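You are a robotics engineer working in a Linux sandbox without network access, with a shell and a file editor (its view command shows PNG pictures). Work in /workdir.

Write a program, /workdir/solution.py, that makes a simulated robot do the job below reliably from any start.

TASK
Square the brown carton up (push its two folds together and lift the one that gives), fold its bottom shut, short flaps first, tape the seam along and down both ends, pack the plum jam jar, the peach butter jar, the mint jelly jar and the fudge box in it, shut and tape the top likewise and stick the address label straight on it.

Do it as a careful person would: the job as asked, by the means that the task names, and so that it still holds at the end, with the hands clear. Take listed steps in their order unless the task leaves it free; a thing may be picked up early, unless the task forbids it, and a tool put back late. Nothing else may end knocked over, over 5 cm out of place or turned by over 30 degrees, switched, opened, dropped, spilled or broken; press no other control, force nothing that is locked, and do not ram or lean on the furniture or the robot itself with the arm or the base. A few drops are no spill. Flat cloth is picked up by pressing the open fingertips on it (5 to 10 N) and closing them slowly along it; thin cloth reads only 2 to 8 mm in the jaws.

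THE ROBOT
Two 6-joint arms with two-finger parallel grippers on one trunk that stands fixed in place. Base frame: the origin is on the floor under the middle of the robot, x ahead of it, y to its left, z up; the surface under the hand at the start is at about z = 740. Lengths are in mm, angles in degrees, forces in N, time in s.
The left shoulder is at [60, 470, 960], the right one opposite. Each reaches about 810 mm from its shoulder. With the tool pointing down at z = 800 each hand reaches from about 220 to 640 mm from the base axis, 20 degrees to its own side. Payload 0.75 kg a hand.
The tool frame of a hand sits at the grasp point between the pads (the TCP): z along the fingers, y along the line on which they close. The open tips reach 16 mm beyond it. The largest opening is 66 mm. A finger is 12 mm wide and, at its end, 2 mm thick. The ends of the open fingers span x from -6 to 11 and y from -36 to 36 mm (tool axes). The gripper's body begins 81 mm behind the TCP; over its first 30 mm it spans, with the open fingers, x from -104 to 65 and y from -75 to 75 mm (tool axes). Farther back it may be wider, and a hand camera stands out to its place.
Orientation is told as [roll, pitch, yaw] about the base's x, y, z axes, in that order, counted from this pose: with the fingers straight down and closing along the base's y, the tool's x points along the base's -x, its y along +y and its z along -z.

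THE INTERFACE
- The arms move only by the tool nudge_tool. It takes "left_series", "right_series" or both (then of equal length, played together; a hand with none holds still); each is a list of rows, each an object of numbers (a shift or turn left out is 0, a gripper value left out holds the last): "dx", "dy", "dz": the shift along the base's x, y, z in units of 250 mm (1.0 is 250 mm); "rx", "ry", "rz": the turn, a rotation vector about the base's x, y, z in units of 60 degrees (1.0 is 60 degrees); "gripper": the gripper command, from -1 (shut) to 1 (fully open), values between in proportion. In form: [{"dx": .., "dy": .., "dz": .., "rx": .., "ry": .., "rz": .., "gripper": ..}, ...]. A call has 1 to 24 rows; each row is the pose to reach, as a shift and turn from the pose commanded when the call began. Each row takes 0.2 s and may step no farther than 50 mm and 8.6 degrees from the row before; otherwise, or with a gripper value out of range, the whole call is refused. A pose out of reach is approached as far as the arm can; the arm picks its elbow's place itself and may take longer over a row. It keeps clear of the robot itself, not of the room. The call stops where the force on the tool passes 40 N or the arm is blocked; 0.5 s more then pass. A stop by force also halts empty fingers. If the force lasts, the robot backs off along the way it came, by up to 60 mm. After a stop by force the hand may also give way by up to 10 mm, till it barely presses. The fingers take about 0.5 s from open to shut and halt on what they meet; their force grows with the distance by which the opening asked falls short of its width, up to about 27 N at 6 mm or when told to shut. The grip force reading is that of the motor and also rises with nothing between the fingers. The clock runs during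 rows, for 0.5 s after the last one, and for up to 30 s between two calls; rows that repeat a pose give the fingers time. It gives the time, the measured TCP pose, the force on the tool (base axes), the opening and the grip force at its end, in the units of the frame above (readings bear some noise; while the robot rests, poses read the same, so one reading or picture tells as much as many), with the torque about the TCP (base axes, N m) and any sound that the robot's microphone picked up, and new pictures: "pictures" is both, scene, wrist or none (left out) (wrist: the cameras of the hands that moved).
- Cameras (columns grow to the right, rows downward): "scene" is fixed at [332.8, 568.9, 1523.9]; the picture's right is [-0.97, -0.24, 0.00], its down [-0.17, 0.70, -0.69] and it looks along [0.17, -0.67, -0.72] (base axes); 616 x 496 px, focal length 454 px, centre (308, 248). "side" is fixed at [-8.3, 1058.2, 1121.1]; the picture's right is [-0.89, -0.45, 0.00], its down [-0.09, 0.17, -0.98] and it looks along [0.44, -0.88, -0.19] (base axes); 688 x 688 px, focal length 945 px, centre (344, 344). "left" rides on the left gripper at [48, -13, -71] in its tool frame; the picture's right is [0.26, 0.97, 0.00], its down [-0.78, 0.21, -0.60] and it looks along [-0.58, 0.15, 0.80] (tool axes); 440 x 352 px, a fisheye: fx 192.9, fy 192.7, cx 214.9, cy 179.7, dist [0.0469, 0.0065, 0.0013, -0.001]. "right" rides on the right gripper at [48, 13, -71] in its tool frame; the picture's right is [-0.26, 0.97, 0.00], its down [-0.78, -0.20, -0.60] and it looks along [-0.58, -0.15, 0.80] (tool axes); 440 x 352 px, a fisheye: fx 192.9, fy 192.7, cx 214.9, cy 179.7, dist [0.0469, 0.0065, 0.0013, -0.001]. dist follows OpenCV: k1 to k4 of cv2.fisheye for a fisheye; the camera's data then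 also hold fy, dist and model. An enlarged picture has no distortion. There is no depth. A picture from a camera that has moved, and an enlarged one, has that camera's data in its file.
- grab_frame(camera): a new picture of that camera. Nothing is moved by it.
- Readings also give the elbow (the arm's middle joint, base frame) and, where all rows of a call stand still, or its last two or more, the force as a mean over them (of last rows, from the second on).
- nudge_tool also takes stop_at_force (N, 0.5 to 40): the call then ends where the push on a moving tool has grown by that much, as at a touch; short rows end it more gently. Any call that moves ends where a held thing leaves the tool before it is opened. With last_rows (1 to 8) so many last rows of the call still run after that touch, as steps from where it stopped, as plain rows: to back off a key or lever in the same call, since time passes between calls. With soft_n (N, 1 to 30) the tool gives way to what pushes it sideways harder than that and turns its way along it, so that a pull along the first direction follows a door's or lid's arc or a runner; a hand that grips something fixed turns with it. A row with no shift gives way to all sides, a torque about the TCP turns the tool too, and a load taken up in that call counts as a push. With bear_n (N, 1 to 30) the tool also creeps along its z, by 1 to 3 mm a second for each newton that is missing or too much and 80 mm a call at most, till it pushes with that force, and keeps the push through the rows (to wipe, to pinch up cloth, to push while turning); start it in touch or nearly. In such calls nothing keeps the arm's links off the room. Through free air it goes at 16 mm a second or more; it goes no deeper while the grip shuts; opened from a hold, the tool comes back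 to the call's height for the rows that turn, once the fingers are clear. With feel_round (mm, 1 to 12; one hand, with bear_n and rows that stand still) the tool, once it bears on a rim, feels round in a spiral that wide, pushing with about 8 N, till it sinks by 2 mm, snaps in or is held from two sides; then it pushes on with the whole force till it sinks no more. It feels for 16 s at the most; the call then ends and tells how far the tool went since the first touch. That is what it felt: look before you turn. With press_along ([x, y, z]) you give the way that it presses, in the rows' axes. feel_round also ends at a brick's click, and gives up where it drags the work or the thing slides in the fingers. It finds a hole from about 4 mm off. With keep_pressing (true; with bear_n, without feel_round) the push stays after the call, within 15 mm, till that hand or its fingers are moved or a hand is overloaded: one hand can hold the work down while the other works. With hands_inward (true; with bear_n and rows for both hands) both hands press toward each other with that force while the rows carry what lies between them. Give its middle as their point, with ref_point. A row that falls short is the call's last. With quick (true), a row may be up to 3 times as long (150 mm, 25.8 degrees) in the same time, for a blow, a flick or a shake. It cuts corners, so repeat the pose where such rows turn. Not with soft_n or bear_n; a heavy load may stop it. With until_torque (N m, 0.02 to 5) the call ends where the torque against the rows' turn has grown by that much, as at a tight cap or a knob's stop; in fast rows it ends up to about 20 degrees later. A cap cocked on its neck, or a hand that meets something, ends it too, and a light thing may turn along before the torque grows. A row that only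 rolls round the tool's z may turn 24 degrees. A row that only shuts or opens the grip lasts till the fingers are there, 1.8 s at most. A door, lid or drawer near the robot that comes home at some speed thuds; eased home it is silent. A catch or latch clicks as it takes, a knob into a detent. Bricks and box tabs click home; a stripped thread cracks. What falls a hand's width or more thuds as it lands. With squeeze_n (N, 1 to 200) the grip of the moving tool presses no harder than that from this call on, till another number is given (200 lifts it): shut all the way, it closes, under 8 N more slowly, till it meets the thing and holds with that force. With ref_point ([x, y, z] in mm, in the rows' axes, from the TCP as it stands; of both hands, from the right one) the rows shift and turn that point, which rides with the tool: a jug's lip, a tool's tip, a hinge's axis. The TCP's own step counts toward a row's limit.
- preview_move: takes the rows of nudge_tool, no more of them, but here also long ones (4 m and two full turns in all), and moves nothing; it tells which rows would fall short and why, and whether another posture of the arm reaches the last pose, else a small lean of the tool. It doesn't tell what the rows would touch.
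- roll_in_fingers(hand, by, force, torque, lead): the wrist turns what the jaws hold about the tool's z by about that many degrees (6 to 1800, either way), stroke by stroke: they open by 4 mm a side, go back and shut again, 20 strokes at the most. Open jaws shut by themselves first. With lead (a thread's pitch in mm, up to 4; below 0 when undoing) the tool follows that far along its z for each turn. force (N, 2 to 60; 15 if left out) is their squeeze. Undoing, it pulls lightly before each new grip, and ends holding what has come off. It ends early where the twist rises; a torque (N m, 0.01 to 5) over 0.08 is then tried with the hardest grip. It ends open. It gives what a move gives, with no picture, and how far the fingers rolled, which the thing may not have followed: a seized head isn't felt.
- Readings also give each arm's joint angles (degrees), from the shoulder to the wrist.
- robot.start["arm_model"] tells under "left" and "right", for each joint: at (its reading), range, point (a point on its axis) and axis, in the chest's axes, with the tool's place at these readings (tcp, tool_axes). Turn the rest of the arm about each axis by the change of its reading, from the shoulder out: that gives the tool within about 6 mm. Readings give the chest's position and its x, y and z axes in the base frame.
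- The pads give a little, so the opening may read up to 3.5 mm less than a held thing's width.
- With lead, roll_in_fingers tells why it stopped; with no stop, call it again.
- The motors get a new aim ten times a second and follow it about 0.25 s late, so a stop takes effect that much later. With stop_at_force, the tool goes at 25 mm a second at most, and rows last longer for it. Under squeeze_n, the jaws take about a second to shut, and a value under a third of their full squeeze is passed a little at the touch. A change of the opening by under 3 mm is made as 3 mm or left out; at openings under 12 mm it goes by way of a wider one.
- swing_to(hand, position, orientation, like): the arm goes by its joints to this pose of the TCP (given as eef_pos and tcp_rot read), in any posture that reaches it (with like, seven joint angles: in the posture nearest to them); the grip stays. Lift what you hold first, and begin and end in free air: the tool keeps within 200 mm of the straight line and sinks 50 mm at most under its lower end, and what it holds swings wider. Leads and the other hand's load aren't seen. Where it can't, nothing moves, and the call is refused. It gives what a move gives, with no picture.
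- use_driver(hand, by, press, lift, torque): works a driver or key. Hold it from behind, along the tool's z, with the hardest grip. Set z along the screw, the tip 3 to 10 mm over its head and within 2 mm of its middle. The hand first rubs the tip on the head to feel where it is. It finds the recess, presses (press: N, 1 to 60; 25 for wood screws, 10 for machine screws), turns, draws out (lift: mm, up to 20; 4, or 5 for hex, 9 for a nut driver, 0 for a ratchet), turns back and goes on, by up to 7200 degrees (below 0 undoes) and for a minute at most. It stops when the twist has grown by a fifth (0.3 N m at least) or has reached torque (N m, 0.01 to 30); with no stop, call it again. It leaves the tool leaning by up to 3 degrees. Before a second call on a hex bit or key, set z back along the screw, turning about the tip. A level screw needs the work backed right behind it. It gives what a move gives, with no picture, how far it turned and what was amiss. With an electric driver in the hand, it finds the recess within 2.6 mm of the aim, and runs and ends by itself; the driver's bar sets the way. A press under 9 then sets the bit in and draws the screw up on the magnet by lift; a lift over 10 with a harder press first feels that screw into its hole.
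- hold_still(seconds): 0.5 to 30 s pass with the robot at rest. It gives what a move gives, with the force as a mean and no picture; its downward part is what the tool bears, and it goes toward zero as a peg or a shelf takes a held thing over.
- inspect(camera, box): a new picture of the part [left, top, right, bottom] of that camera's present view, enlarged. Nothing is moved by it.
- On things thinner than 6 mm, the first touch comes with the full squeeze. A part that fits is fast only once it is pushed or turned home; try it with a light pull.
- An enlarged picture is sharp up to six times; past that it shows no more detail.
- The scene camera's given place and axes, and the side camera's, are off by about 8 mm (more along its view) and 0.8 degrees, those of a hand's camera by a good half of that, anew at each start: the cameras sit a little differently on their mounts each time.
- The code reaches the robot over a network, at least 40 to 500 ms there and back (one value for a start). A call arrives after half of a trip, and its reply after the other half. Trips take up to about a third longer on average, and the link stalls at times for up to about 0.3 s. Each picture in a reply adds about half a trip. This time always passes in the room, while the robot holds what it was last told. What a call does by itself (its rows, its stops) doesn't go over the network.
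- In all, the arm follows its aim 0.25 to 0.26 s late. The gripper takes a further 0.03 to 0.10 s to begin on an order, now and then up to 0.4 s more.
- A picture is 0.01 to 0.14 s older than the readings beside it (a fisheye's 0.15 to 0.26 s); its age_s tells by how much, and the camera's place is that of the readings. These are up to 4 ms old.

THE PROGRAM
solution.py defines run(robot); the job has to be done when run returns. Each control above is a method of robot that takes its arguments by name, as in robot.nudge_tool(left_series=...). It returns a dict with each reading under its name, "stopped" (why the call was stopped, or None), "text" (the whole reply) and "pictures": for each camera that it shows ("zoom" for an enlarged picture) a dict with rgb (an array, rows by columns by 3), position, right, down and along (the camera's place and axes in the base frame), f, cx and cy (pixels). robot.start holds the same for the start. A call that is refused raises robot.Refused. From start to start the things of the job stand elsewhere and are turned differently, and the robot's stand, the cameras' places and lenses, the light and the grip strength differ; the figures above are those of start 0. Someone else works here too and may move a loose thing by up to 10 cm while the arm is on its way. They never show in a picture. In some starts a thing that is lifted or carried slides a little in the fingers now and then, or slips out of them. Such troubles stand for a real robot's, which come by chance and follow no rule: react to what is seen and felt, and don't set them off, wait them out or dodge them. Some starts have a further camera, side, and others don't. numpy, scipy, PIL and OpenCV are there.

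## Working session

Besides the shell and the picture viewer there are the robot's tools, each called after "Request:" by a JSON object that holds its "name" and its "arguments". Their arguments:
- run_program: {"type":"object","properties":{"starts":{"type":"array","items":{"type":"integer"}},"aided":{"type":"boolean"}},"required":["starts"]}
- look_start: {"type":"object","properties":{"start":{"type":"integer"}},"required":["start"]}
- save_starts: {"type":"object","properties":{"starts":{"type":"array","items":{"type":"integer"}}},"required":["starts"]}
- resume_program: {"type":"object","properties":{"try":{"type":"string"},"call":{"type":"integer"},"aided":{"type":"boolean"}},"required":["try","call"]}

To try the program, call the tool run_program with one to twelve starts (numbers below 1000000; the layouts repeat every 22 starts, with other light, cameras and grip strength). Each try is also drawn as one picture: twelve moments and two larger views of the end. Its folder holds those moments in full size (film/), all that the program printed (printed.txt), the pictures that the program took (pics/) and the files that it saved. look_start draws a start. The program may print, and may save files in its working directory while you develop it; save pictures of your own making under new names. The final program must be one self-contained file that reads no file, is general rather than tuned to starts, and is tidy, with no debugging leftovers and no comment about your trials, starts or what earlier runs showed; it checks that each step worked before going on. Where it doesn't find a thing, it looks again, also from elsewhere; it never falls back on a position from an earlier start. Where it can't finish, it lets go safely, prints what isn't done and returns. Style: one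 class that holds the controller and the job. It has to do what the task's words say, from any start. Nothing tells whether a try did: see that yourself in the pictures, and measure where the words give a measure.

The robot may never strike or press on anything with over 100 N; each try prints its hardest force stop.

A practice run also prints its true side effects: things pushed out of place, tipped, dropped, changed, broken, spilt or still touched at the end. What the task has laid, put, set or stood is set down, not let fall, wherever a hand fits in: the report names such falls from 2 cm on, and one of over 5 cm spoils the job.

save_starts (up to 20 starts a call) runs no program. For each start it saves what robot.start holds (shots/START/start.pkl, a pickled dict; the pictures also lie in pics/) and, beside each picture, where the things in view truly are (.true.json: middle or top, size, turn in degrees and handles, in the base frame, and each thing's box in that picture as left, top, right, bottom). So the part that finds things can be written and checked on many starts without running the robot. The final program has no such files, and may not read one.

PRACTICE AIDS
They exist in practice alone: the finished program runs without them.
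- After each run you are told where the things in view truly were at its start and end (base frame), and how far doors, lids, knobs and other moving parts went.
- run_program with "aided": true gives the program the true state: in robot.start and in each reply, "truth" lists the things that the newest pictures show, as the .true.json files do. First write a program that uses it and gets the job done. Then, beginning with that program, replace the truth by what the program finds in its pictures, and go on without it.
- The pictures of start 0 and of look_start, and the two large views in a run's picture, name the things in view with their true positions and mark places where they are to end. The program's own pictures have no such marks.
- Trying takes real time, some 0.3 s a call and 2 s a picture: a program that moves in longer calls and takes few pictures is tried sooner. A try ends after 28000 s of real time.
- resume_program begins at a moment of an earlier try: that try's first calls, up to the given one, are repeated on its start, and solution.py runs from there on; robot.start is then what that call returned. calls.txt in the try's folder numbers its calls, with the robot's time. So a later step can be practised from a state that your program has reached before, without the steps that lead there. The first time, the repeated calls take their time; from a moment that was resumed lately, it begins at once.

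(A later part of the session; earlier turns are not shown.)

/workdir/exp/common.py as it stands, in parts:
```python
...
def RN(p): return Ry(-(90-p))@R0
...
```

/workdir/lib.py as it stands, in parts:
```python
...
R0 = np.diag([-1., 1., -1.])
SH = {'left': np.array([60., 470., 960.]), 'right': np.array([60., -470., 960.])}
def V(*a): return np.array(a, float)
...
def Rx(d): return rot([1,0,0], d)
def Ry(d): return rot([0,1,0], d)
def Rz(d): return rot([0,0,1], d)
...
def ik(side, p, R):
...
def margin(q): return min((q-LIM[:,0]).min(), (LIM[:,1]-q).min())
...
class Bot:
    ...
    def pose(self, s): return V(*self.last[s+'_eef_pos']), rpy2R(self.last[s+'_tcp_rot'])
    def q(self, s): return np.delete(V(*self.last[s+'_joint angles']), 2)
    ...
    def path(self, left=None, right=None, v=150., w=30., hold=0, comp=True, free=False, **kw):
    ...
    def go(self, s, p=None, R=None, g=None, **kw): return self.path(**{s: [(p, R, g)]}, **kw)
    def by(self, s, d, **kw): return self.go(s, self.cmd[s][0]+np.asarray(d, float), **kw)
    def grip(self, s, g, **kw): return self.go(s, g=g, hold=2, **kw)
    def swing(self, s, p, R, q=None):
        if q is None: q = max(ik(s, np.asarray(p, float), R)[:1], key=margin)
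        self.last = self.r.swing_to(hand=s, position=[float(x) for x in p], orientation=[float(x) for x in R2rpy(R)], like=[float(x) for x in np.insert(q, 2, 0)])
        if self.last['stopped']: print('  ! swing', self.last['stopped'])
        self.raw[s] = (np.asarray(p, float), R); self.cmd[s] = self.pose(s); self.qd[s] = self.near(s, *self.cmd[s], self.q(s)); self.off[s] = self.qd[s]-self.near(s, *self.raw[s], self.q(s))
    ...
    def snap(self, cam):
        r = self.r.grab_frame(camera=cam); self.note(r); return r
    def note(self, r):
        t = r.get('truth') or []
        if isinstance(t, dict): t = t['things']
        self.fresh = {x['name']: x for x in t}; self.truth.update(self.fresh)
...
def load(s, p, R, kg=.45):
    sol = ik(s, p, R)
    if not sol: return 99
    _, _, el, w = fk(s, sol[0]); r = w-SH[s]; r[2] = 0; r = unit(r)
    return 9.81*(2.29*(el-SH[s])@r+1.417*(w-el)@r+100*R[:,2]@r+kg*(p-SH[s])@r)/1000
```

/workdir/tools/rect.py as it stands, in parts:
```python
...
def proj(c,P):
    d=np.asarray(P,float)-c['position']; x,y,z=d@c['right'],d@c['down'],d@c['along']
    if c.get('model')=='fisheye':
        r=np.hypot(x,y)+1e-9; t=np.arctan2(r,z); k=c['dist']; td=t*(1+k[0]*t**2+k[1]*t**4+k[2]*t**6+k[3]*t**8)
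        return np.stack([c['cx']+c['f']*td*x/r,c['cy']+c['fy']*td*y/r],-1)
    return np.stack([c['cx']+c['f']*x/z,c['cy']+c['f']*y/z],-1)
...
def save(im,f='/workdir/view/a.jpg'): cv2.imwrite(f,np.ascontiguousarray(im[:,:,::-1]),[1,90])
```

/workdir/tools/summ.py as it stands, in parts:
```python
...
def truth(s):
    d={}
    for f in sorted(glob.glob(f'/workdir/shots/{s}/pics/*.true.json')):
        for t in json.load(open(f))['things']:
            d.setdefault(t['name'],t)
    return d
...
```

View /workdir/view/a.jpg

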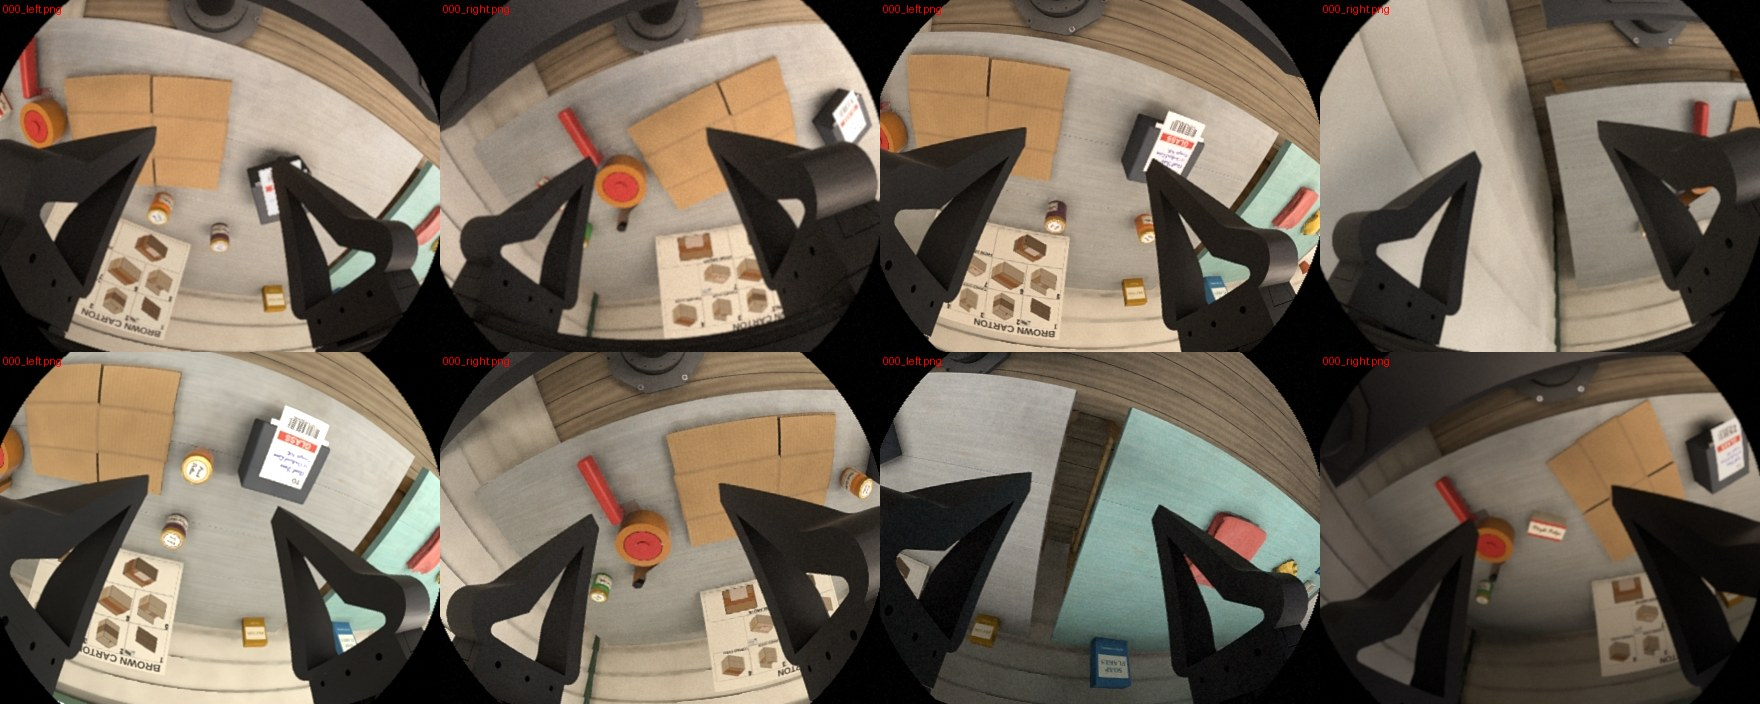

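```bash
cd /workdir; cat > tools/campose.py <<'E'
"""true camera pose from the truth's pixel boxes"""
import sys,json,numpy as np,itertools
sys.path.insert(0,'/workdir/tools'); from rect import proj
from scipy.optimize import least_squares
from scipy.spatial.transform import Rotation as Rot
CORN=np.array(list(itertools.product((-.5,.5),repeat=3)))
def corners(t):
    return np.array(t['centre'])+Rot.from_euler('z',t['yaw'],degrees=True).apply(CORN*np.array(t['size']))
def moved(c,x):
    R=Rot.from_rotvec(np.radians(x[3:])); d=dict(c); d['position']=np.array(c['position'])+x[:3]
    for k in ('right','down','along'): d[k]=R.apply(c[k])
    return d
def box(c,P): p=proj(c,P); return np.r_[p.min(0),p.max(0)]
def usable(things): return [t for t in things if 'box' in t and 'size' in t and 'centre' in t and t['tilt']==0]
def fit(c,things):
    T=usable(things); P=[corners(t) for t in T]
    f=lambda x:np.concatenate([box(moved(c,x),p)-t['box'] for p,t in zip(P,T)]+[x[:3]*.01])
    r=least_squares(f,np.zeros(6),loss='soft_l1',f_scale=.7); return r.x,r.fun[:-3].reshape(-1,4),T
if __name__=='__main__':
    np.set_printoptions(precision=1,suppress=True)
    for s,cam in ((0,'scene'),(0,'left'),(0,'right'),(5,'left'),(5,'right')):
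        f=f'/workdir/shots/{s}/pics/000_{cam}'; c={k:(np.array(v) if isinstance(v,list) else v) for k,v in json.load(open(f+'.json')).items()}
        th=json.load(open(f+'.true.json'))['things']; x,r,T=fit(c,th); print(s,cam,x,[(t['name'][:5],np.round(e,1).tolist()) for t,e in zip(T,r)], len([t for t in th if 'box' in t]))
E
python3 tools/campose.py
```

```text
0 scene [-5.  -9.8 39.9  2.1 -0.   0. ] [('brown', [0.2, -79.8, -2.6, 0.4]), ('plum ', [-1.0, -0.5, 6.9, 3.1]), ('peach', [-3.3, -1.0, 4.2, 5.2]), ('mint ', [-1.3, -0.9, 0.7, 1.1]), ('fudge', [-0.8, -1.1, 2.2, 1.2]), ('addre', [1.2, 2.0, -2.9, -0.2]), ('red t', [-8.1, 0.0, 48.1, 10.1]), ('label', [0.1, -0.7, 0.3, -1.2])] 15
0 left [ 7.8 -7.  11.4 -2.5  2.1  4.5] [('plum ', [-4.5, -3.6, 0.9, 0.8]), ('peach', [-4.7, -5.0, 2.1, -0.9]), ('fudge', [0.1, 0.8, -6.3, -12.8]), ('addre', [1.3, 1.5, -1.2, 0.1]), ('red t', [15.2, 16.4, -19.8, 16.4]), ('label', [0.2, -1.2, 0.6, 0.1])] 13
0 right [22.8 79.3 28.9 -2.4  6.8 -7.5] [('mint ', [-16.0, -4.0, 1.0, -0.7]), ('fudge', [0.0, 2.9, 3.8, 0.4]), ('addre', [-1.8, -0.4, -0.3, -1.0]), ('red t', [-20.2, -4.4, 8.0, 0.7]), ('label', [-0.2, 2.2, 1.8, 6.8])] 11
5 left [10.2 24.3  4.5 -4.8  0.9 -1.4] [('brown', [-2.6, 15.5, -0.3, -5.8]), ('plum ', [-2.4, -2.3, 6.2, 5.5]), ('peach', [-5.1, -2.6, 5.5, 6.2]), ('mint ', [-1.0, 0.1, 11.9, 6.2]), ('addre', [3.4, 2.8, -9.5, -0.9]), ('label', [2.2, -0.6, -0.7, 1.9]), ('red t', [0.1, -28.6, 6.5, -0.8])] 13
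5 right [130.5 124.2  97.  -10.7  22.9  -3.6] [('peach', [-9.4, 8.6, -9.1, -1.6]), ('mint ', [-6.9, -0.8, 0.9, -0.2]), ('label', [1.5, 1.3, 32.3, -3.3]), ('red t', [-0.4, 0.2, 2.2, 2.0])] 10
```

```bash
cd /workdir; python3 - <<'E'
import sys; sys.path.insert(0,'tools')
import campose as cp, numpy as np, json
from campose import *
np.set_printoptions(precision=1,suppress=True)
a=np.linspace(0,2*np.pi,32,endpoint=False)
def corners(t):
    if 'jar' in t['name']: return np.array(t['centre'])+np.r_[[(26*np.cos(x),26*np.sin(x),z) for x in a for z in (-33,33)]]
    return np.array(t['centre'])+Rot.from_euler('z',t['yaw'],degrees=True).apply(CORN*np.array(t['size']))
cp.corners=corners
cp.usable=lambda th:[t for t in th if 'box' in t and t['name'].split()[-1] in ('jar','box','label','feeder')]
for s,cam in ((0,'scene'),(1,'scene'),(0,'side'),(0,'left'),(0,'right'),(5,'left'),(5,'right')):
    f=f'/workdir/shots/{s}/pics/000_{cam}'; c={k:(np.array(v) if isinstance(v,list) else v) for k,v in json.load(open(f+'.json')).items()}
    th=json.load(open(f+'.true.json'))['things']; x,r,T=cp.fit(c,th); print(s,cam,x,[(t['name'][:5],t['box'],np.round(e,1).tolist()) for t,e in zip(T,r)])
E
```

```text
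0 scene [10.8 -1.3 18.8  1.   0.9 -0. ] [('plum ', [155, 346, 191, 388], [0.7, -0.9, 0.7, 0.0]), ('peach', [220, 283, 248, 322], [-1.0, 0.1, -0.2, 0.4]), ('mint ', [294, 150, 313, 180], [-0.1, -0.6, -0.1, 0.2]), ('fudge', [337, 161, 368, 187], [-0.7, -0.4, 2.8, 1.6]), ('addre', [236, 382, 320, 452], [0.5, 1.3, -1.7, -0.2]), ('label', [217, 379, 308, 488], [-1.2, -1.6, 1.0, 0.3])]
1 scene [ 5.4 -1.4 10.5 -0.5  1.   0.9] [('plum ', [292, 341, 326, 394], [-0.3, 0.1, -0.6, 0.8]), ('peach', [159, 311, 195, 360], [0.6, -0.8, 1.0, 0.3]), ('fudge', [446, 191, 469, 217], [-5.1, -3.2, 0.4, 0.6]), ('addre', [226, 393, 333, 480], [0.3, 0.3, -0.8, -1.0]), ('label', [199, 376, 322, 496], [-0.6, -1.3, 3.4, 20.0])]
0 side [-3.2  3.3  2.3  0.1  0.1  0.1] [('plum ', [116, 431, 163, 498], [-0.0, -1.2, 0.8, 0.1]), ('peach', [235, 404, 276, 455], [-0.0, -0.4, 0.3, 9.4]), ('mint ', [402, 342, 432, 379], [0.1, -0.7, 0.7, 5.8]), ('fudge', [470, 362, 525, 393], [-0.7, -0.2, -0.4, 0.1]), ('addre', [215, 456, 337, 487], [0.8, 0.3, -0.6, -0.3]), ('label', [188, 453, 314, 571], [-0.9, -1.4, 0.1, 1.6])]
0 left [ 8.3 -6.1 16.8 -2.2  3.2  3.2] [('plum ', [210, 223, 230, 253], [-0.4, -0.5, -0.0, 0.8]), ('peach', [146, 191, 175, 226], [1.3, 0.2, -0.3, -0.2]), ('fudge', [-16, 75, 21, 127], [0.8, 7.7, -5.6, -6.3]), ('addre', [259, 159, 304, 215], [0.7, 0.6, -0.9, -0.1]), ('label', [246, 153, 312, 226], [-0.3, -1.6, 0.5, 0.1])]
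0 right [ 4.8 60.2 21.2 -0.7  4.1 -7.5] [('mint ', [142, 221, 155, 250], [-10.6, -1.3, -0.3, -2.3]), ('fudge', [97, 176, 127, 211], [0.0, 4.1, 4.6, 1.8]), ('addre', [386, 80, 428, 145], [0.2, -0.6, -1.4, -3.7]), ('label', [363, 75, 435, 152], [0.8, 0.5, 0.1, 3.4])]
5 left [ 9.4 25.5  1.5 -4.9  0.2 -0.6] [('plum ', [160, 162, 188, 198], [-1.6, -0.4, 1.2, 0.6]), ('peach', [181, 95, 214, 133], [-2.1, -0.1, 0.2, -0.1]), ('mint ', [-18, 121, -3, 142], [-1.0, -1.4, 8.6, 1.1]), ('addre', [255, 50, 338, 139], [2.6, 1.7, -8.6, -0.9]), ('label', [236, 64, 335, 154], [1.4, -2.0, -0.2, 2.0])]
5 right [ -21.9 -116.   -94.8   10.7  -12.9    6.2] [('peach', [397, 111, 435, 150], [-0.5, 0.6, -6.8, -6.2]), ('mint ', [148, 220, 173, 251], [0.2, -0.9, -0.2, 4.7]), ('label', [414, 71, 447, 137], [0.7, 10.9, 21.3, -0.9])]
```

```bash
cd /workdir; cat > exp/cal.py <<'E'
def run(robot):
    b=Bot(robot,None); rng=np.random.default_rng(int(abs(b.pose('left')[0][0])*10)); log=[]
    b.note(robot.start); b.snap('scene')
    for s,k in K: b.swing(s,V(380,k*380,1050),R0)
    for s,k in K: b.snap(s)
    for s,k in K:
        jars=[t for n,t in b.truth.items() if 'jar' in n]; t=min(jars,key=lambda t:np.linalg.norm(V(*t['centre'])-SH[s])); c=V(*t['centre']); name=t['name']
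        az=math.degrees(math.atan2(*(c-SH[s])[1::-1])); R=Rz(az)@R0
        b.swing(s,c+V(0,0,130),R); b.go(s,c+V(0,0,60),R,66); b.go(s,c+V(0,0,12),v=60); b.grip(s,0)
        def rec():
            r=b.snap(s); log.append(dict(s=s,q=b.q(s).tolist(),p=b.last[s+'_eef_pos'],rpy=b.last[s+'_tcp_rot'],t=b.fresh.get(name),o=b.last[s+'_opening']))
        rec(); b.by(s,(0,0,200)); rec(); n=0
        while n<30:
            p=V(rng.uniform(330,560),k*rng.uniform(-60,450),rng.uniform(940,1060)); az=math.degrees(math.atan2(*(p-SH[s])[1::-1]))
            pitch=rng.choice([90,rng.uniform(45,70),rng.uniform(0,25),rng.uniform(0,25)])
            R=Rz(az+rng.uniform(-80,80))@RN(pitch)@Rz(rng.uniform(-150,150)); sol=[q for q in ik(s,p,R) if margin(q)>10 and abs(q[4])>15]
            if not sol or load(s,p,R,.3)>12.7: continue
            try: b.swing(s,p,R,sol[rng.integers(len(sol))])
            except robot.Refused: continue
            rec(); n+=1
        b.swing(s,V(300,k*520,1050),R0)
    json.dump(log,open('cal.json','w'))
E
./mk exp/cal.py 3
```

```text
(no output)
```

Request:
{"name": "run_program", "arguments": {"starts": [3,7,9,11], "aided": true}}

```text
start 3: the program ran to its end; ended at 193 s after 208 calls; force stops 0; side effects: parcel plum is still touched; parcel mint is still touched; picture: runs/046_start3/film.png
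truly, at the start (base frame, mm): brown carton middle [419.0, 161.0, 742.0], turned -101.0 degrees; plum jam jar middle [563.0, 370.0, 773.0], turned 15.0 degrees; brown carton inside top [378.0, 169.0, 816.0], turned -101.0 degrees; peach butter jar middle [584.0, 476.0, 773.0], turned -104.0 degrees; mint jelly jar middle [501.0, -444.0, 773.0], turned -145.0 degrees; fudge box middle [684.0, -348.0, 760.0], turned -18.0 degrees; address label middle [407.0, 449.0, 815.0], turned -56.0 degrees; brown carton left bottom flap middle [345.0, 204.0, 748.0], turned to 0.0 degrees (shut 90.0, open 0.0); brown carton front bottom flap middle [336.0, 177.0, 742.0], turned to 0.0 degrees (shut 90.0, open 0.0); brown carton left wall middle [424.0, 189.0, 748.0], turned to 2.0 degrees (shut 90.0, open 0.0); brown carton left top flap middle [504.0, 173.0, 748.0], turned to 0.0 degrees (shut 90.0, open 0.0); brown carton front top flap middle [503.0, 146.0, 742.0], turned to 0.0 degrees (shut 90.0, open 0.0); brown carton back bottom flap middle [309.0, 35.0, 751.0], turned to 0.0 degrees (shut 90.0, open 0.0); label feeder middle [428.0, 463.0, 777.0], turned -56.0 degrees; brown carton back wall middle [392.0, 19.0, 751.0], turned to 178.0 degrees (shut 90.0, open 0.0); brown carton back top flap middle [476.0, 3.0, 751.0], turned to 0.0 degrees (shut 90.0, open 0.0)
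truly, at the end (base frame, mm): brown carton middle [419.0, 161.0, 742.0], turned -101.0 degrees; plum jam jar middle [299.0, 521.0, 1036.0], turned 26.0 degrees; brown carton inside top [378.0, 169.0, 816.0], turned -101.0 degrees; peach butter jar middle [584.0, 476.0, 773.0], turned -104.0 degrees; mint jelly jar middle [304.0, -514.0, 1031.0], turned -145.0 degrees; fudge box middle [684.0, -348.0, 760.0], turned -18.0 degrees; address label middle [407.0, 449.0, 815.0], turned -56.0 degrees; label feeder middle [428.0, 463.0, 777.0], turned -56.0 degrees; brown carton left bottom flap middle [345.0, 204.0, 748.0], turned to 0.0 degrees (shut 90.0, open 0.0); red tape gun middle [439.0, -213.0, 769.0], turned 6.0 degrees
truly, parts that move: brown carton left bottom flap turns from 90 (shut) to 0 (open) degrees: 0 at the start, 0 to 0 on the way, 0 at the end; brown carton front bottom flap turns from 90 (shut) to 0 (open) degrees: 0 at the start, 0 to 0 on the way, 0 at the end; brown carton left wall turns from 90 (shut) to 0 (open) degrees: 2 at the start, 2 to 2 on the way, 2 at the end; brown carton left top flap turns from 90 (shut) to 0 (open) degrees: 0 at the start, 0 to 0 on the way, 0 at the end; brown carton front top flap turns from 90 (shut) to 0 (open) degrees: 0 at the start, 0 to 0 on the way, 0 at the end; brown carton back bottom flap turns from 90 (shut) to 0 (open) degrees: 0 at the start, 0 to 0 on the way, 0 at the end; brown carton back wall turns from 90 (shut) to 0 (open) degrees: 178 at the start, 178 to 178 on the way, 178 at the end; brown carton back top flap turns from 90 (shut) to 0 (open) degrees: 0 at the start, 0 to 0 on the way, 0 at the end

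start 7: the program ran to its end; ended at 274 s after 197 calls; force stops 0; side effects: parcel peach is still touched; parcel mint is still touched; picture: runs/046_start7/film.png
truly, at the start (base frame, mm): brown carton middle [453.0, 36.0, 742.0], turned -100.0 degrees; plum jam jar middle [508.0, 362.0, 773.0], turned -164.0 degrees; brown carton inside top [412.0, 43.0, 816.0], turned -100.0 degrees; peach butter jar middle [283.0, 252.0, 773.0], turned 31.0 degrees; mint jelly jar middle [405.0, -509.0, 773.0], turned -80.0 degrees; fudge box middle [529.0, -451.0, 760.0], turned 39.0 degrees; address label middle [365.0, 330.0, 815.0], turned -90.0 degrees; brown carton left bottom flap middle [378.0, 78.0, 748.0], turned to 0.0 degrees (shut 90.0, open 0.0); brown carton front bottom flap middle [370.0, 51.0, 742.0], turned to 0.0 degrees (shut 90.0, open 0.0); brown carton left wall middle [458.0, 63.0, 748.0], turned to 2.0 degrees (shut 90.0, open 0.0); label feeder middle [391.0, 330.0, 777.0], turned -90.0 degrees; brown carton back bottom flap middle [344.0, -92.0, 751.0], turned to 0.0 degrees (shut 90.0, open 0.0); brown carton right bottom flap middle [343.0, -120.0, 744.0], turned to -0.0 degrees (shut 90.0, open 0.0); brown carton back wall middle [428.0, -107.0, 751.0], turned to 178.0 degrees (shut 90.0, open 0.0); brown carton left top flap middle [538.0, 49.0, 748.0], turned to 0.0 degrees (shut 90.0, open 0.0); brown carton front top flap middle [537.0, 21.0, 742.0], turned to 0.0 degrees (shut 90.0, open 0.0)
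truly, at the end (base frame, mm): brown carton middle [453.0, 36.0, 742.0], turned -100.0 degrees; plum jam jar middle [508.0, 362.0, 773.0], turned -164.0 degrees; brown carton inside top [412.0, 43.0, 816.0], turned -100.0 degrees; peach butter jar middle [303.0, 515.0, 1024.0], turned 65.0 degrees; mint jelly jar middle [299.0, -527.0, 1012.0], turned -77.0 degrees; fudge box middle [529.0, -451.0, 760.0], turned 39.0 degrees; address label middle [365.0, 330.0, 815.0], turned -90.0 degrees; label feeder middle [391.0, 330.0, 777.0], turned -90.0 degrees; red tape gun middle [439.0, -313.0, 769.0], turned 6.0 degrees
truly, parts that move: brown carton left bottom flap turns from 90 (shut) to 0 (open) degrees: 0 at the start, 0 to 0 on the way, 0 at the end; brown carton front bottom flap turns from 90 (shut) to 0 (open) degrees: 0 at the start, 0 to 0 on the way, 0 at the end; brown carton left wall turns from 90 (shut) to 0 (open) degrees: 2 at the start, 2 to 2 on the way, 2 at the end; brown carton back bottom flap turns from 90 (shut) to 0 (open) degrees: 0 at the start, 0 to 0 on the way, 0 at the end; brown carton right bottom flap turns from 90 (shut) to 0 (open) degrees: -0 at the start, -0 to -0 on the way, -0 at the end; brown carton back wall turns from 90 (shut) to 0 (open) degrees: 178 at the start, 178 to 178 on the way, 178 at the end; brown carton left top flap turns from 90 (shut) to 0 (open) degrees: 0 at the start, 0 to 0 on the way, 0 at the end; brown carton front top flap turns from 90 (shut) to 0 (open) degrees: 0 at the start, 0 to 0 on the way, 0 at the end

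start 9: the program ran to its end; ended at 219 s after 294 calls; force stops 0; side effects: parcel plum is still touched; parcel mint is still touched; picture: runs/046_start9/film.png
truly, at the start (base frame, mm): brown carton middle [402.0, 13.0, 742.0], turned -82.0 degrees; plum jam jar middle [486.0, 439.0, 773.0], turned 29.0 degrees; brown carton inside top [360.0, 8.0, 816.0], turned -82.0 degrees; peach butter jar middle [504.0, 176.0, 773.0], turned 174.0 degrees; mint jelly jar middle [561.0, -446.0, 773.0], turned -170.0 degrees; fudge box middle [661.0, -170.0, 760.0], turned 172.0 degrees; address label middle [500.0, 290.0, 815.0], turned -65.0 degrees; label feeder middle [523.0, 301.0, 777.0], turned -65.0 degrees; brown carton left wall middle [398.0, 40.0, 748.0], turned to 2.0 degrees (shut 90.0, open 0.0); brown carton left bottom flap middle [318.0, 30.0, 748.0], turned to 0.0 degrees (shut 90.0, open 0.0); brown carton left top flap middle [479.0, 51.0, 748.0], turned to 0.0 degrees (shut 90.0, open 0.0); brown carton front bottom flap middle [318.0, 2.0, 742.0], turned to 0.0 degrees (shut 90.0, open 0.0); brown carton back bottom flap middle [337.0, -142.0, 751.0], turned to 0.0 degrees (shut 90.0, open 0.0); brown carton front top flap middle [486.0, 24.0, 742.0], turned to 0.0 degrees (shut 90.0, open 0.0); brown carton back wall middle [421.0, -131.0, 751.0], turned to 178.0 degrees (shut 90.0, open 0.0); brown carton right wall middle [425.0, -158.0, 744.0], turned to 2.0 degrees (shut 90.0, open 0.0)
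truly, at the end (base frame, mm): brown carton middle [402.0, 13.0, 742.0], turned -82.0 degrees; plum jam jar middle [290.0, 523.0, 1021.0], turned 38.0 degrees; brown carton inside top [360.0, 8.0, 816.0], turned -82.0 degrees; peach butter jar middle [504.0, 176.0, 773.0], turned 174.0 degrees; mint jelly jar middle [304.0, -519.0, 1025.0], turned -171.0 degrees; fudge box middle [661.0, -170.0, 760.0], turned 172.0 degrees; address label middle [500.0, 290.0, 815.0], turned -65.0 degrees; red tape gun middle [439.0, -313.0, 769.0], turned 6.0 degrees; label feeder middle [523.0, 301.0, 777.0], turned -65.0 degrees
truly, parts that move: brown carton left wall turns from 90 (shut) to 0 (open) degrees: 2 at the start, 2 to 2 on the way, 2 at the end; brown carton left bottom flap turns from 90 (shut) to 0 (open) degrees: 0 at the start, 0 to 0 on the way, 0 at the end; brown carton left top flap turns from 90 (shut) to 0 (open) degrees: 0 at the start, 0 to 0 on the way, 0 at the end; brown carton front bottom flap turns from 90 (shut) to 0 (open) degrees: 0 at the start, 0 to 0 on the way, 0 at the end; brown carton back bottom flap turns from 90 (shut) to 0 (open) degrees: 0 at the start, 0 to 0 on the way, 0 at the end; brown carton front top flap turns from 90 (shut) to 0 (open) degrees: 0 at the start, 0 to 0 on the way, 0 at the end; brown carton back wall turns from 90 (shut) to 0 (open) degrees: 178 at the start, 178 to 178 on the way, 178 at the end; brown carton right wall turns from 90 (shut) to 0 (open) degrees: 2 at the start, 2 to 2 on the way, 2 at the end

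start 11: the program ran to its end; ended at 240 s after 239 calls; force stops 0; side effects: parcel peach is still touched; parcel mint is still touched; picture: runs/046_start11/film.png
truly, at the start (base frame, mm): brown carton middle [384.0, 72.0, 742.0], turned -79.0 degrees; plum jam jar middle [597.0, 365.0, 773.0], turned -34.0 degrees; brown carton inside top [343.0, 65.0, 816.0], turned -79.0 degrees; peach butter jar middle [431.0, 476.0, 773.0], turned -103.0 degrees; mint jelly jar middle [459.0, -510.0, 773.0], turned 74.0 degrees; fudge box middle [681.0, -314.0, 760.0], turned 71.0 degrees; address label middle [359.0, 278.0, 815.0], turned -85.0 degrees; label feeder middle [385.0, 280.0, 777.0], turned -85.0 degrees; brown carton left wall middle [379.0, 100.0, 748.0], turned to 2.0 degrees (shut 90.0, open 0.0); brown carton left top flap middle [459.0, 115.0, 748.0], turned to 0.0 degrees (shut 90.0, open 0.0); brown carton left bottom flap middle [299.0, 85.0, 748.0], turned to 0.0 degrees (shut 90.0, open 0.0); brown carton back bottom flap middle [327.0, -86.0, 751.0], turned to 0.0 degrees (shut 90.0, open 0.0); brown carton front top flap middle [468.0, 88.0, 742.0], turned to 0.0 degrees (shut 90.0, open 0.0); brown carton back wall middle [411.0, -70.0, 751.0], turned to 178.0 degrees (shut 90.0, open 0.0); brown carton front bottom flap middle [301.0, 57.0, 742.0], turned to 0.0 degrees (shut 90.0, open 0.0); brown carton back top flap middle [494.0, -54.0, 751.0], turned to 0.0 degrees (shut 90.0, open 0.0)
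truly, at the end (base frame, mm): brown carton middle [384.0, 72.0, 742.0], turned -79.0 degrees; plum jam jar middle [597.0, 365.0, 773.0], turned -34.0 degrees; brown carton inside top [343.0, 65.0, 816.0], turned -79.0 degrees; peach butter jar middle [295.0, 522.0, 1014.0], turned -98.0 degrees; mint jelly jar middle [297.0, -522.0, 1023.0], turned 80.0 degrees; fudge box middle [681.0, -314.0, 760.0], turned 71.0 degrees; address label middle [359.0, 278.0, 815.0], turned -85.0 degrees; label feeder middle [385.0, 280.0, 777.0], turned -85.0 degrees; red tape gun middle [439.0, -313.0, 769.0], turned 6.0 degrees
truly, parts that move: brown carton left wall turns from 90 (shut) to 0 (open) degrees: 2 at the start, 2 to 2 on the way, 2 at the end; brown carton left top flap turns from 90 (shut) to 0 (open) degrees: 0 at the start, 0 to 0 on the way, 0 at the end; brown carton left bottom flap turns from 90 (shut) to 0 (open) degrees: 0 at the start, 0 to 0 on the way, 0 at the end; brown carton back bottom flap turns from 90 (shut) to 0 (open) degrees: 0 at the start, 0 to 0 on the way, 0 at the end; brown carton front top flap turns from 90 (shut) to 0 (open) degrees: 0 at the start, 0 to 0 on the way, 0 at the end; brown carton back wall turns from 90 (shut) to 0 (open) degrees: 178 at the start, 178 to 178 on the way, 178 at the end; brown carton front bottom flap turns from 90 (shut) to 0 (open) degrees: 0 at the start, 0 to 0 on the way, 0 at the end; brown carton back top flap turns from 90 (shut) to 0 (open) degrees: 0 at the start, 0 to 0 on the way, 0 at the end
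```

```bash
cd /workdir; mkdir -p data; for s in 3 7 9 11; do cp runs/046_start$s/cal.json data/cal$s.json; done; cat > tools/fitcal.py <<'E'
exec(open('/workdir/lib.py').read())
from scipy.optimize import least_squares
np.set_printoptions(precision=2)
def chain(side,q):
    s=-1 if side=='left' else 1
    A=Rz(s*q[0]); e1=math.radians(78.79-q[1]); el=SH[side]+A@V(math.cos(e1),0,math.sin(e1))*305.9
    F=A@Ry(-(90-q[1]-q[2])); w=el+F[:,0]*300; F4=F@Rx(s*q[3]); F5=F4@Ry(q[4]); T=F5@Rx(s*q[5]); R=np.c_[-T[:,2],T[:,1],T[:,0]]
    return [SH[side],SH[side],el,w,w,w],[V(0,0,s),A[:,1],A[:,1],s*F[:,0],F4[:,1],s*F5[:,0]],w+R[:,2]*199.7,R
def torques(side,q,kg):
    P,A,p,R=chain(side,q); ms=[(1,.9,(P[1]+P[2])/2),(2,.75,(P[2]+P[3])/2),(5,.9,P[3]+R@V(-10,0,100)),(5,kg,p)]
    return np.array([sum(np.cross(c-P[i],V(0,0,-9.81*m))@A[i] for j,m,c in ms if j>=i)/1000 for i in range(6)])
D=[]
import glob
for f in sorted(glob.glob('/workdir/data/cal*.json')):
    L=json.load(open(f))
    for s in SH:
        rows=[r for r in L if r['s']==s][1:]; rows=[r for r in rows if r['t'] and r['o']>40]
        d=dict(n=f[-7:-5]+s[0],s=s,q=np.array([r['q'] for r in rows]),c=np.array([r['t']['centre'] for r in rows]),yaw=np.array([r['t']['yaw'] for r in rows]),tilt=np.array([r['t']['tilt'] for r in rows]))
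        ch=[chain(s,q) for q in d['q']]; d['P']=np.array([c[0] for c in ch]); d['A']=np.array([c[1] for c in ch]); d['p']=np.array([c[2] for c in ch]); d['R']=np.array([c[3] for c in ch])
        d['tau']=np.array([torques(s,q,.25) for q in d['q']]); D.append(d)
        d['G0']=d['R'][0].T@Rz(d['yaw'][0])
        e=np.einsum('nji,nj->ni',d['R'],d['c']-d['p']); print(d['n'],len(rows),'tool-frame mean',e.mean(0),'sd',e.std(0),'fk vs read',np.abs(d['p']-[r['p'] for r in rows]).max())
def pred(d,x,g):
    dq=np.radians(x[:6]+g[:6]*d['tau']+g[6:12]*np.tanh(d['tau']/V(1,1,.5,.1,.1,.05)))
    c=d['p']+d['R']@x[6:9]; w=(d['A']*dq[...,None]).sum(1)
    c=c+(np.cross(d['A'],c[:,None]-d['P'])*dq[...,None]).sum(1)+x[12:15]
    G=Rot.from_rotvec(w).as_matrix()@d['R']@Rot.from_rotvec(np.radians(x[9:12])).as_matrix()@d['G0']
    return c,G,w
def res(d,x,g):
    c,G,_=pred(d,x,g); ey=((np.degrees(np.arctan2(G[:,1,0],G[:,0,0]))-d['yaw']+180)%360-180)*np.hypot(G[:,0,0],G[:,1,0])
    return np.c_[c-d['c'],ey,np.degrees(np.arccos(np.clip(G[:,2,2],-1,1)))-d['tilt']]
def F(z): return np.concatenate([res(d,z[12+15*i:27+15*i],z[:12]).ravel() for i,d in enumerate(D)]+[z[:12]*.05]+[z[12+15*i:27+15*i]*np.r_[[.3]*6,[.01]*3,[.05]*3,[.3]*3] for i in range(len(D))])
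if __name__=='__main__':
    r=least_squares(F,np.zeros(12+15*len(D)),loss='soft_l1',f_scale=1.5); z=r.x; print('flex',z[:6],'lash',z[6:12])
    for i,d in enumerate(D):
        x=z[12+15*i:27+15*i]; e=res(d,x,z[:12]); print(d['n'],'off',x[:6],'hand',x[6:9].round(1),x[9:12].round(1),'base',x[12:].round(1),'med',np.median(np.abs(e),0).round(1),'max',np.abs(e).max(0).round(0))
    np.save('/workdir/data/z.npy',z)
E
python3 tools/fitcal.py
```

```text
11l 31 tool-frame mean [ 0.22 -0.49 23.56] sd [3.01 2.55 7.96] fk vs read 0.7632441937354315
11r 31 tool-frame mean [ 2.97  0.19 16.51] sd [4.98 4.38 5.28] fk vs read 0.6401409291299842
l3l 31 tool-frame mean [-0.69  0.21 11.03] sd [1.81 1.59 1.68] fk vs read 0.764649237070671
l3r 31 tool-frame mean [ 0.3  -0.96 10.07] sd [10.58  6.61  5.87] fk vs read 0.6401918876571813
l7l 31 tool-frame mean [ 0.5  -0.62 14.43] sd [5.36 5.   4.04] fk vs read 0.920165332034685
l7r 31 tool-frame mean [ 0.92 -1.83 26.57] sd [7.81 5.79 8.16] fk vs read 0.7447028599360692
l9l 31 tool-frame mean [ 4.96  1.38 19.3 ] sd [7.19 6.39 6.14] fk vs read 0.7054660440309135
l9r 31 tool-frame mean [-0.52 -1.9  16.81] sd [5.48 5.31 2.47] fk vs read 0.6591832478113702
flex [ 0.    0.01 -0.04 -0.07  0.1  -7.57] lash [ 0.   -0.13 -0.11  0.05 -0.03  0.62]
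11l off [ 0.29 -0.11 -0.15 -1.29  0.09  1.01] hand [ 2.  -0.3 24.1] [-0.3  1.  -3.3] base [-2.2 -2.4 -1.2] med [1.  1.5 4.4 0.6 0.6] max [ 8. 14. 11.  4.  7.]
11r off [ 0.42  0.35  0.3  -1.46 -2.19  0.62] hand [ 3.8  0.  18. ] [-0.5  3.4 -1.1] base [-6.9  1.4  2.1] med [0.3 0.4 0.8 0.2 0.5] max [4. 6. 6. 1. 1.]
l3l off [ 0.19  0.67 -0.51 -0.71  1.14 -0.28] hand [-1.   0.   9.4] [ 0.8 -0.1 -0.5] base [ 0.1 -1.   0. ] med [0.2 0.2 0.5 0.2 0.2] max [1. 1. 3. 0. 1.]
l3r off [-1.61 -0.07  0.01  5.08  0.31 -1.11] hand [ 1.2  0.2 12.3] [ 3.1  0.8 -1.3] base [ 0.5 -4.1 -1. ] med [0.3 0.4 0.3 0.2 0.2] max [1. 1. 1. 1. 1.]
l7l off [-0.92 -0.22  0.45  3.19 -0.55 -0.46] hand [-0.8  0.1 15.6] [-0.6  0.2  6.2] base [-0.7  3.   0.4] med [0.6 0.5 0.9 0.5 0.4] max [3. 6. 8. 5. 2.]
l7r off [ 1.45  0.37 -0.09 -4.83  0.6  -0.28] hand [ 1.3  0.2 26.7] [-0.1 -0.8  3.3] base [0.7 3.4 0.2] med [0.4 0.6 3.1 0.3 0.4] max [ 5.  5. 14.  1.  3.]
l9l off [ 1.01  0.51 -0.44 -2.43  2.92  0.31] hand [ 4.1  0.2 17. ] [ 0.5  0.1 -2.5] base [ 7.   0.8 -0.1] med [1.7 1.1 2.3 0.8 1.1] max [7. 6. 6. 2. 3.]
l9r off [-0.49 -0.32  0.41  1.72 -0.6  -0.18] hand [ 0.4  0.1 18.2] [ 0.   1.2 -0.9] base [-1.4 -1.9 -1.4] med [0.3 0.3 0.4 0.2 0.2] max [1. 1. 1. 1. 1.]
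```

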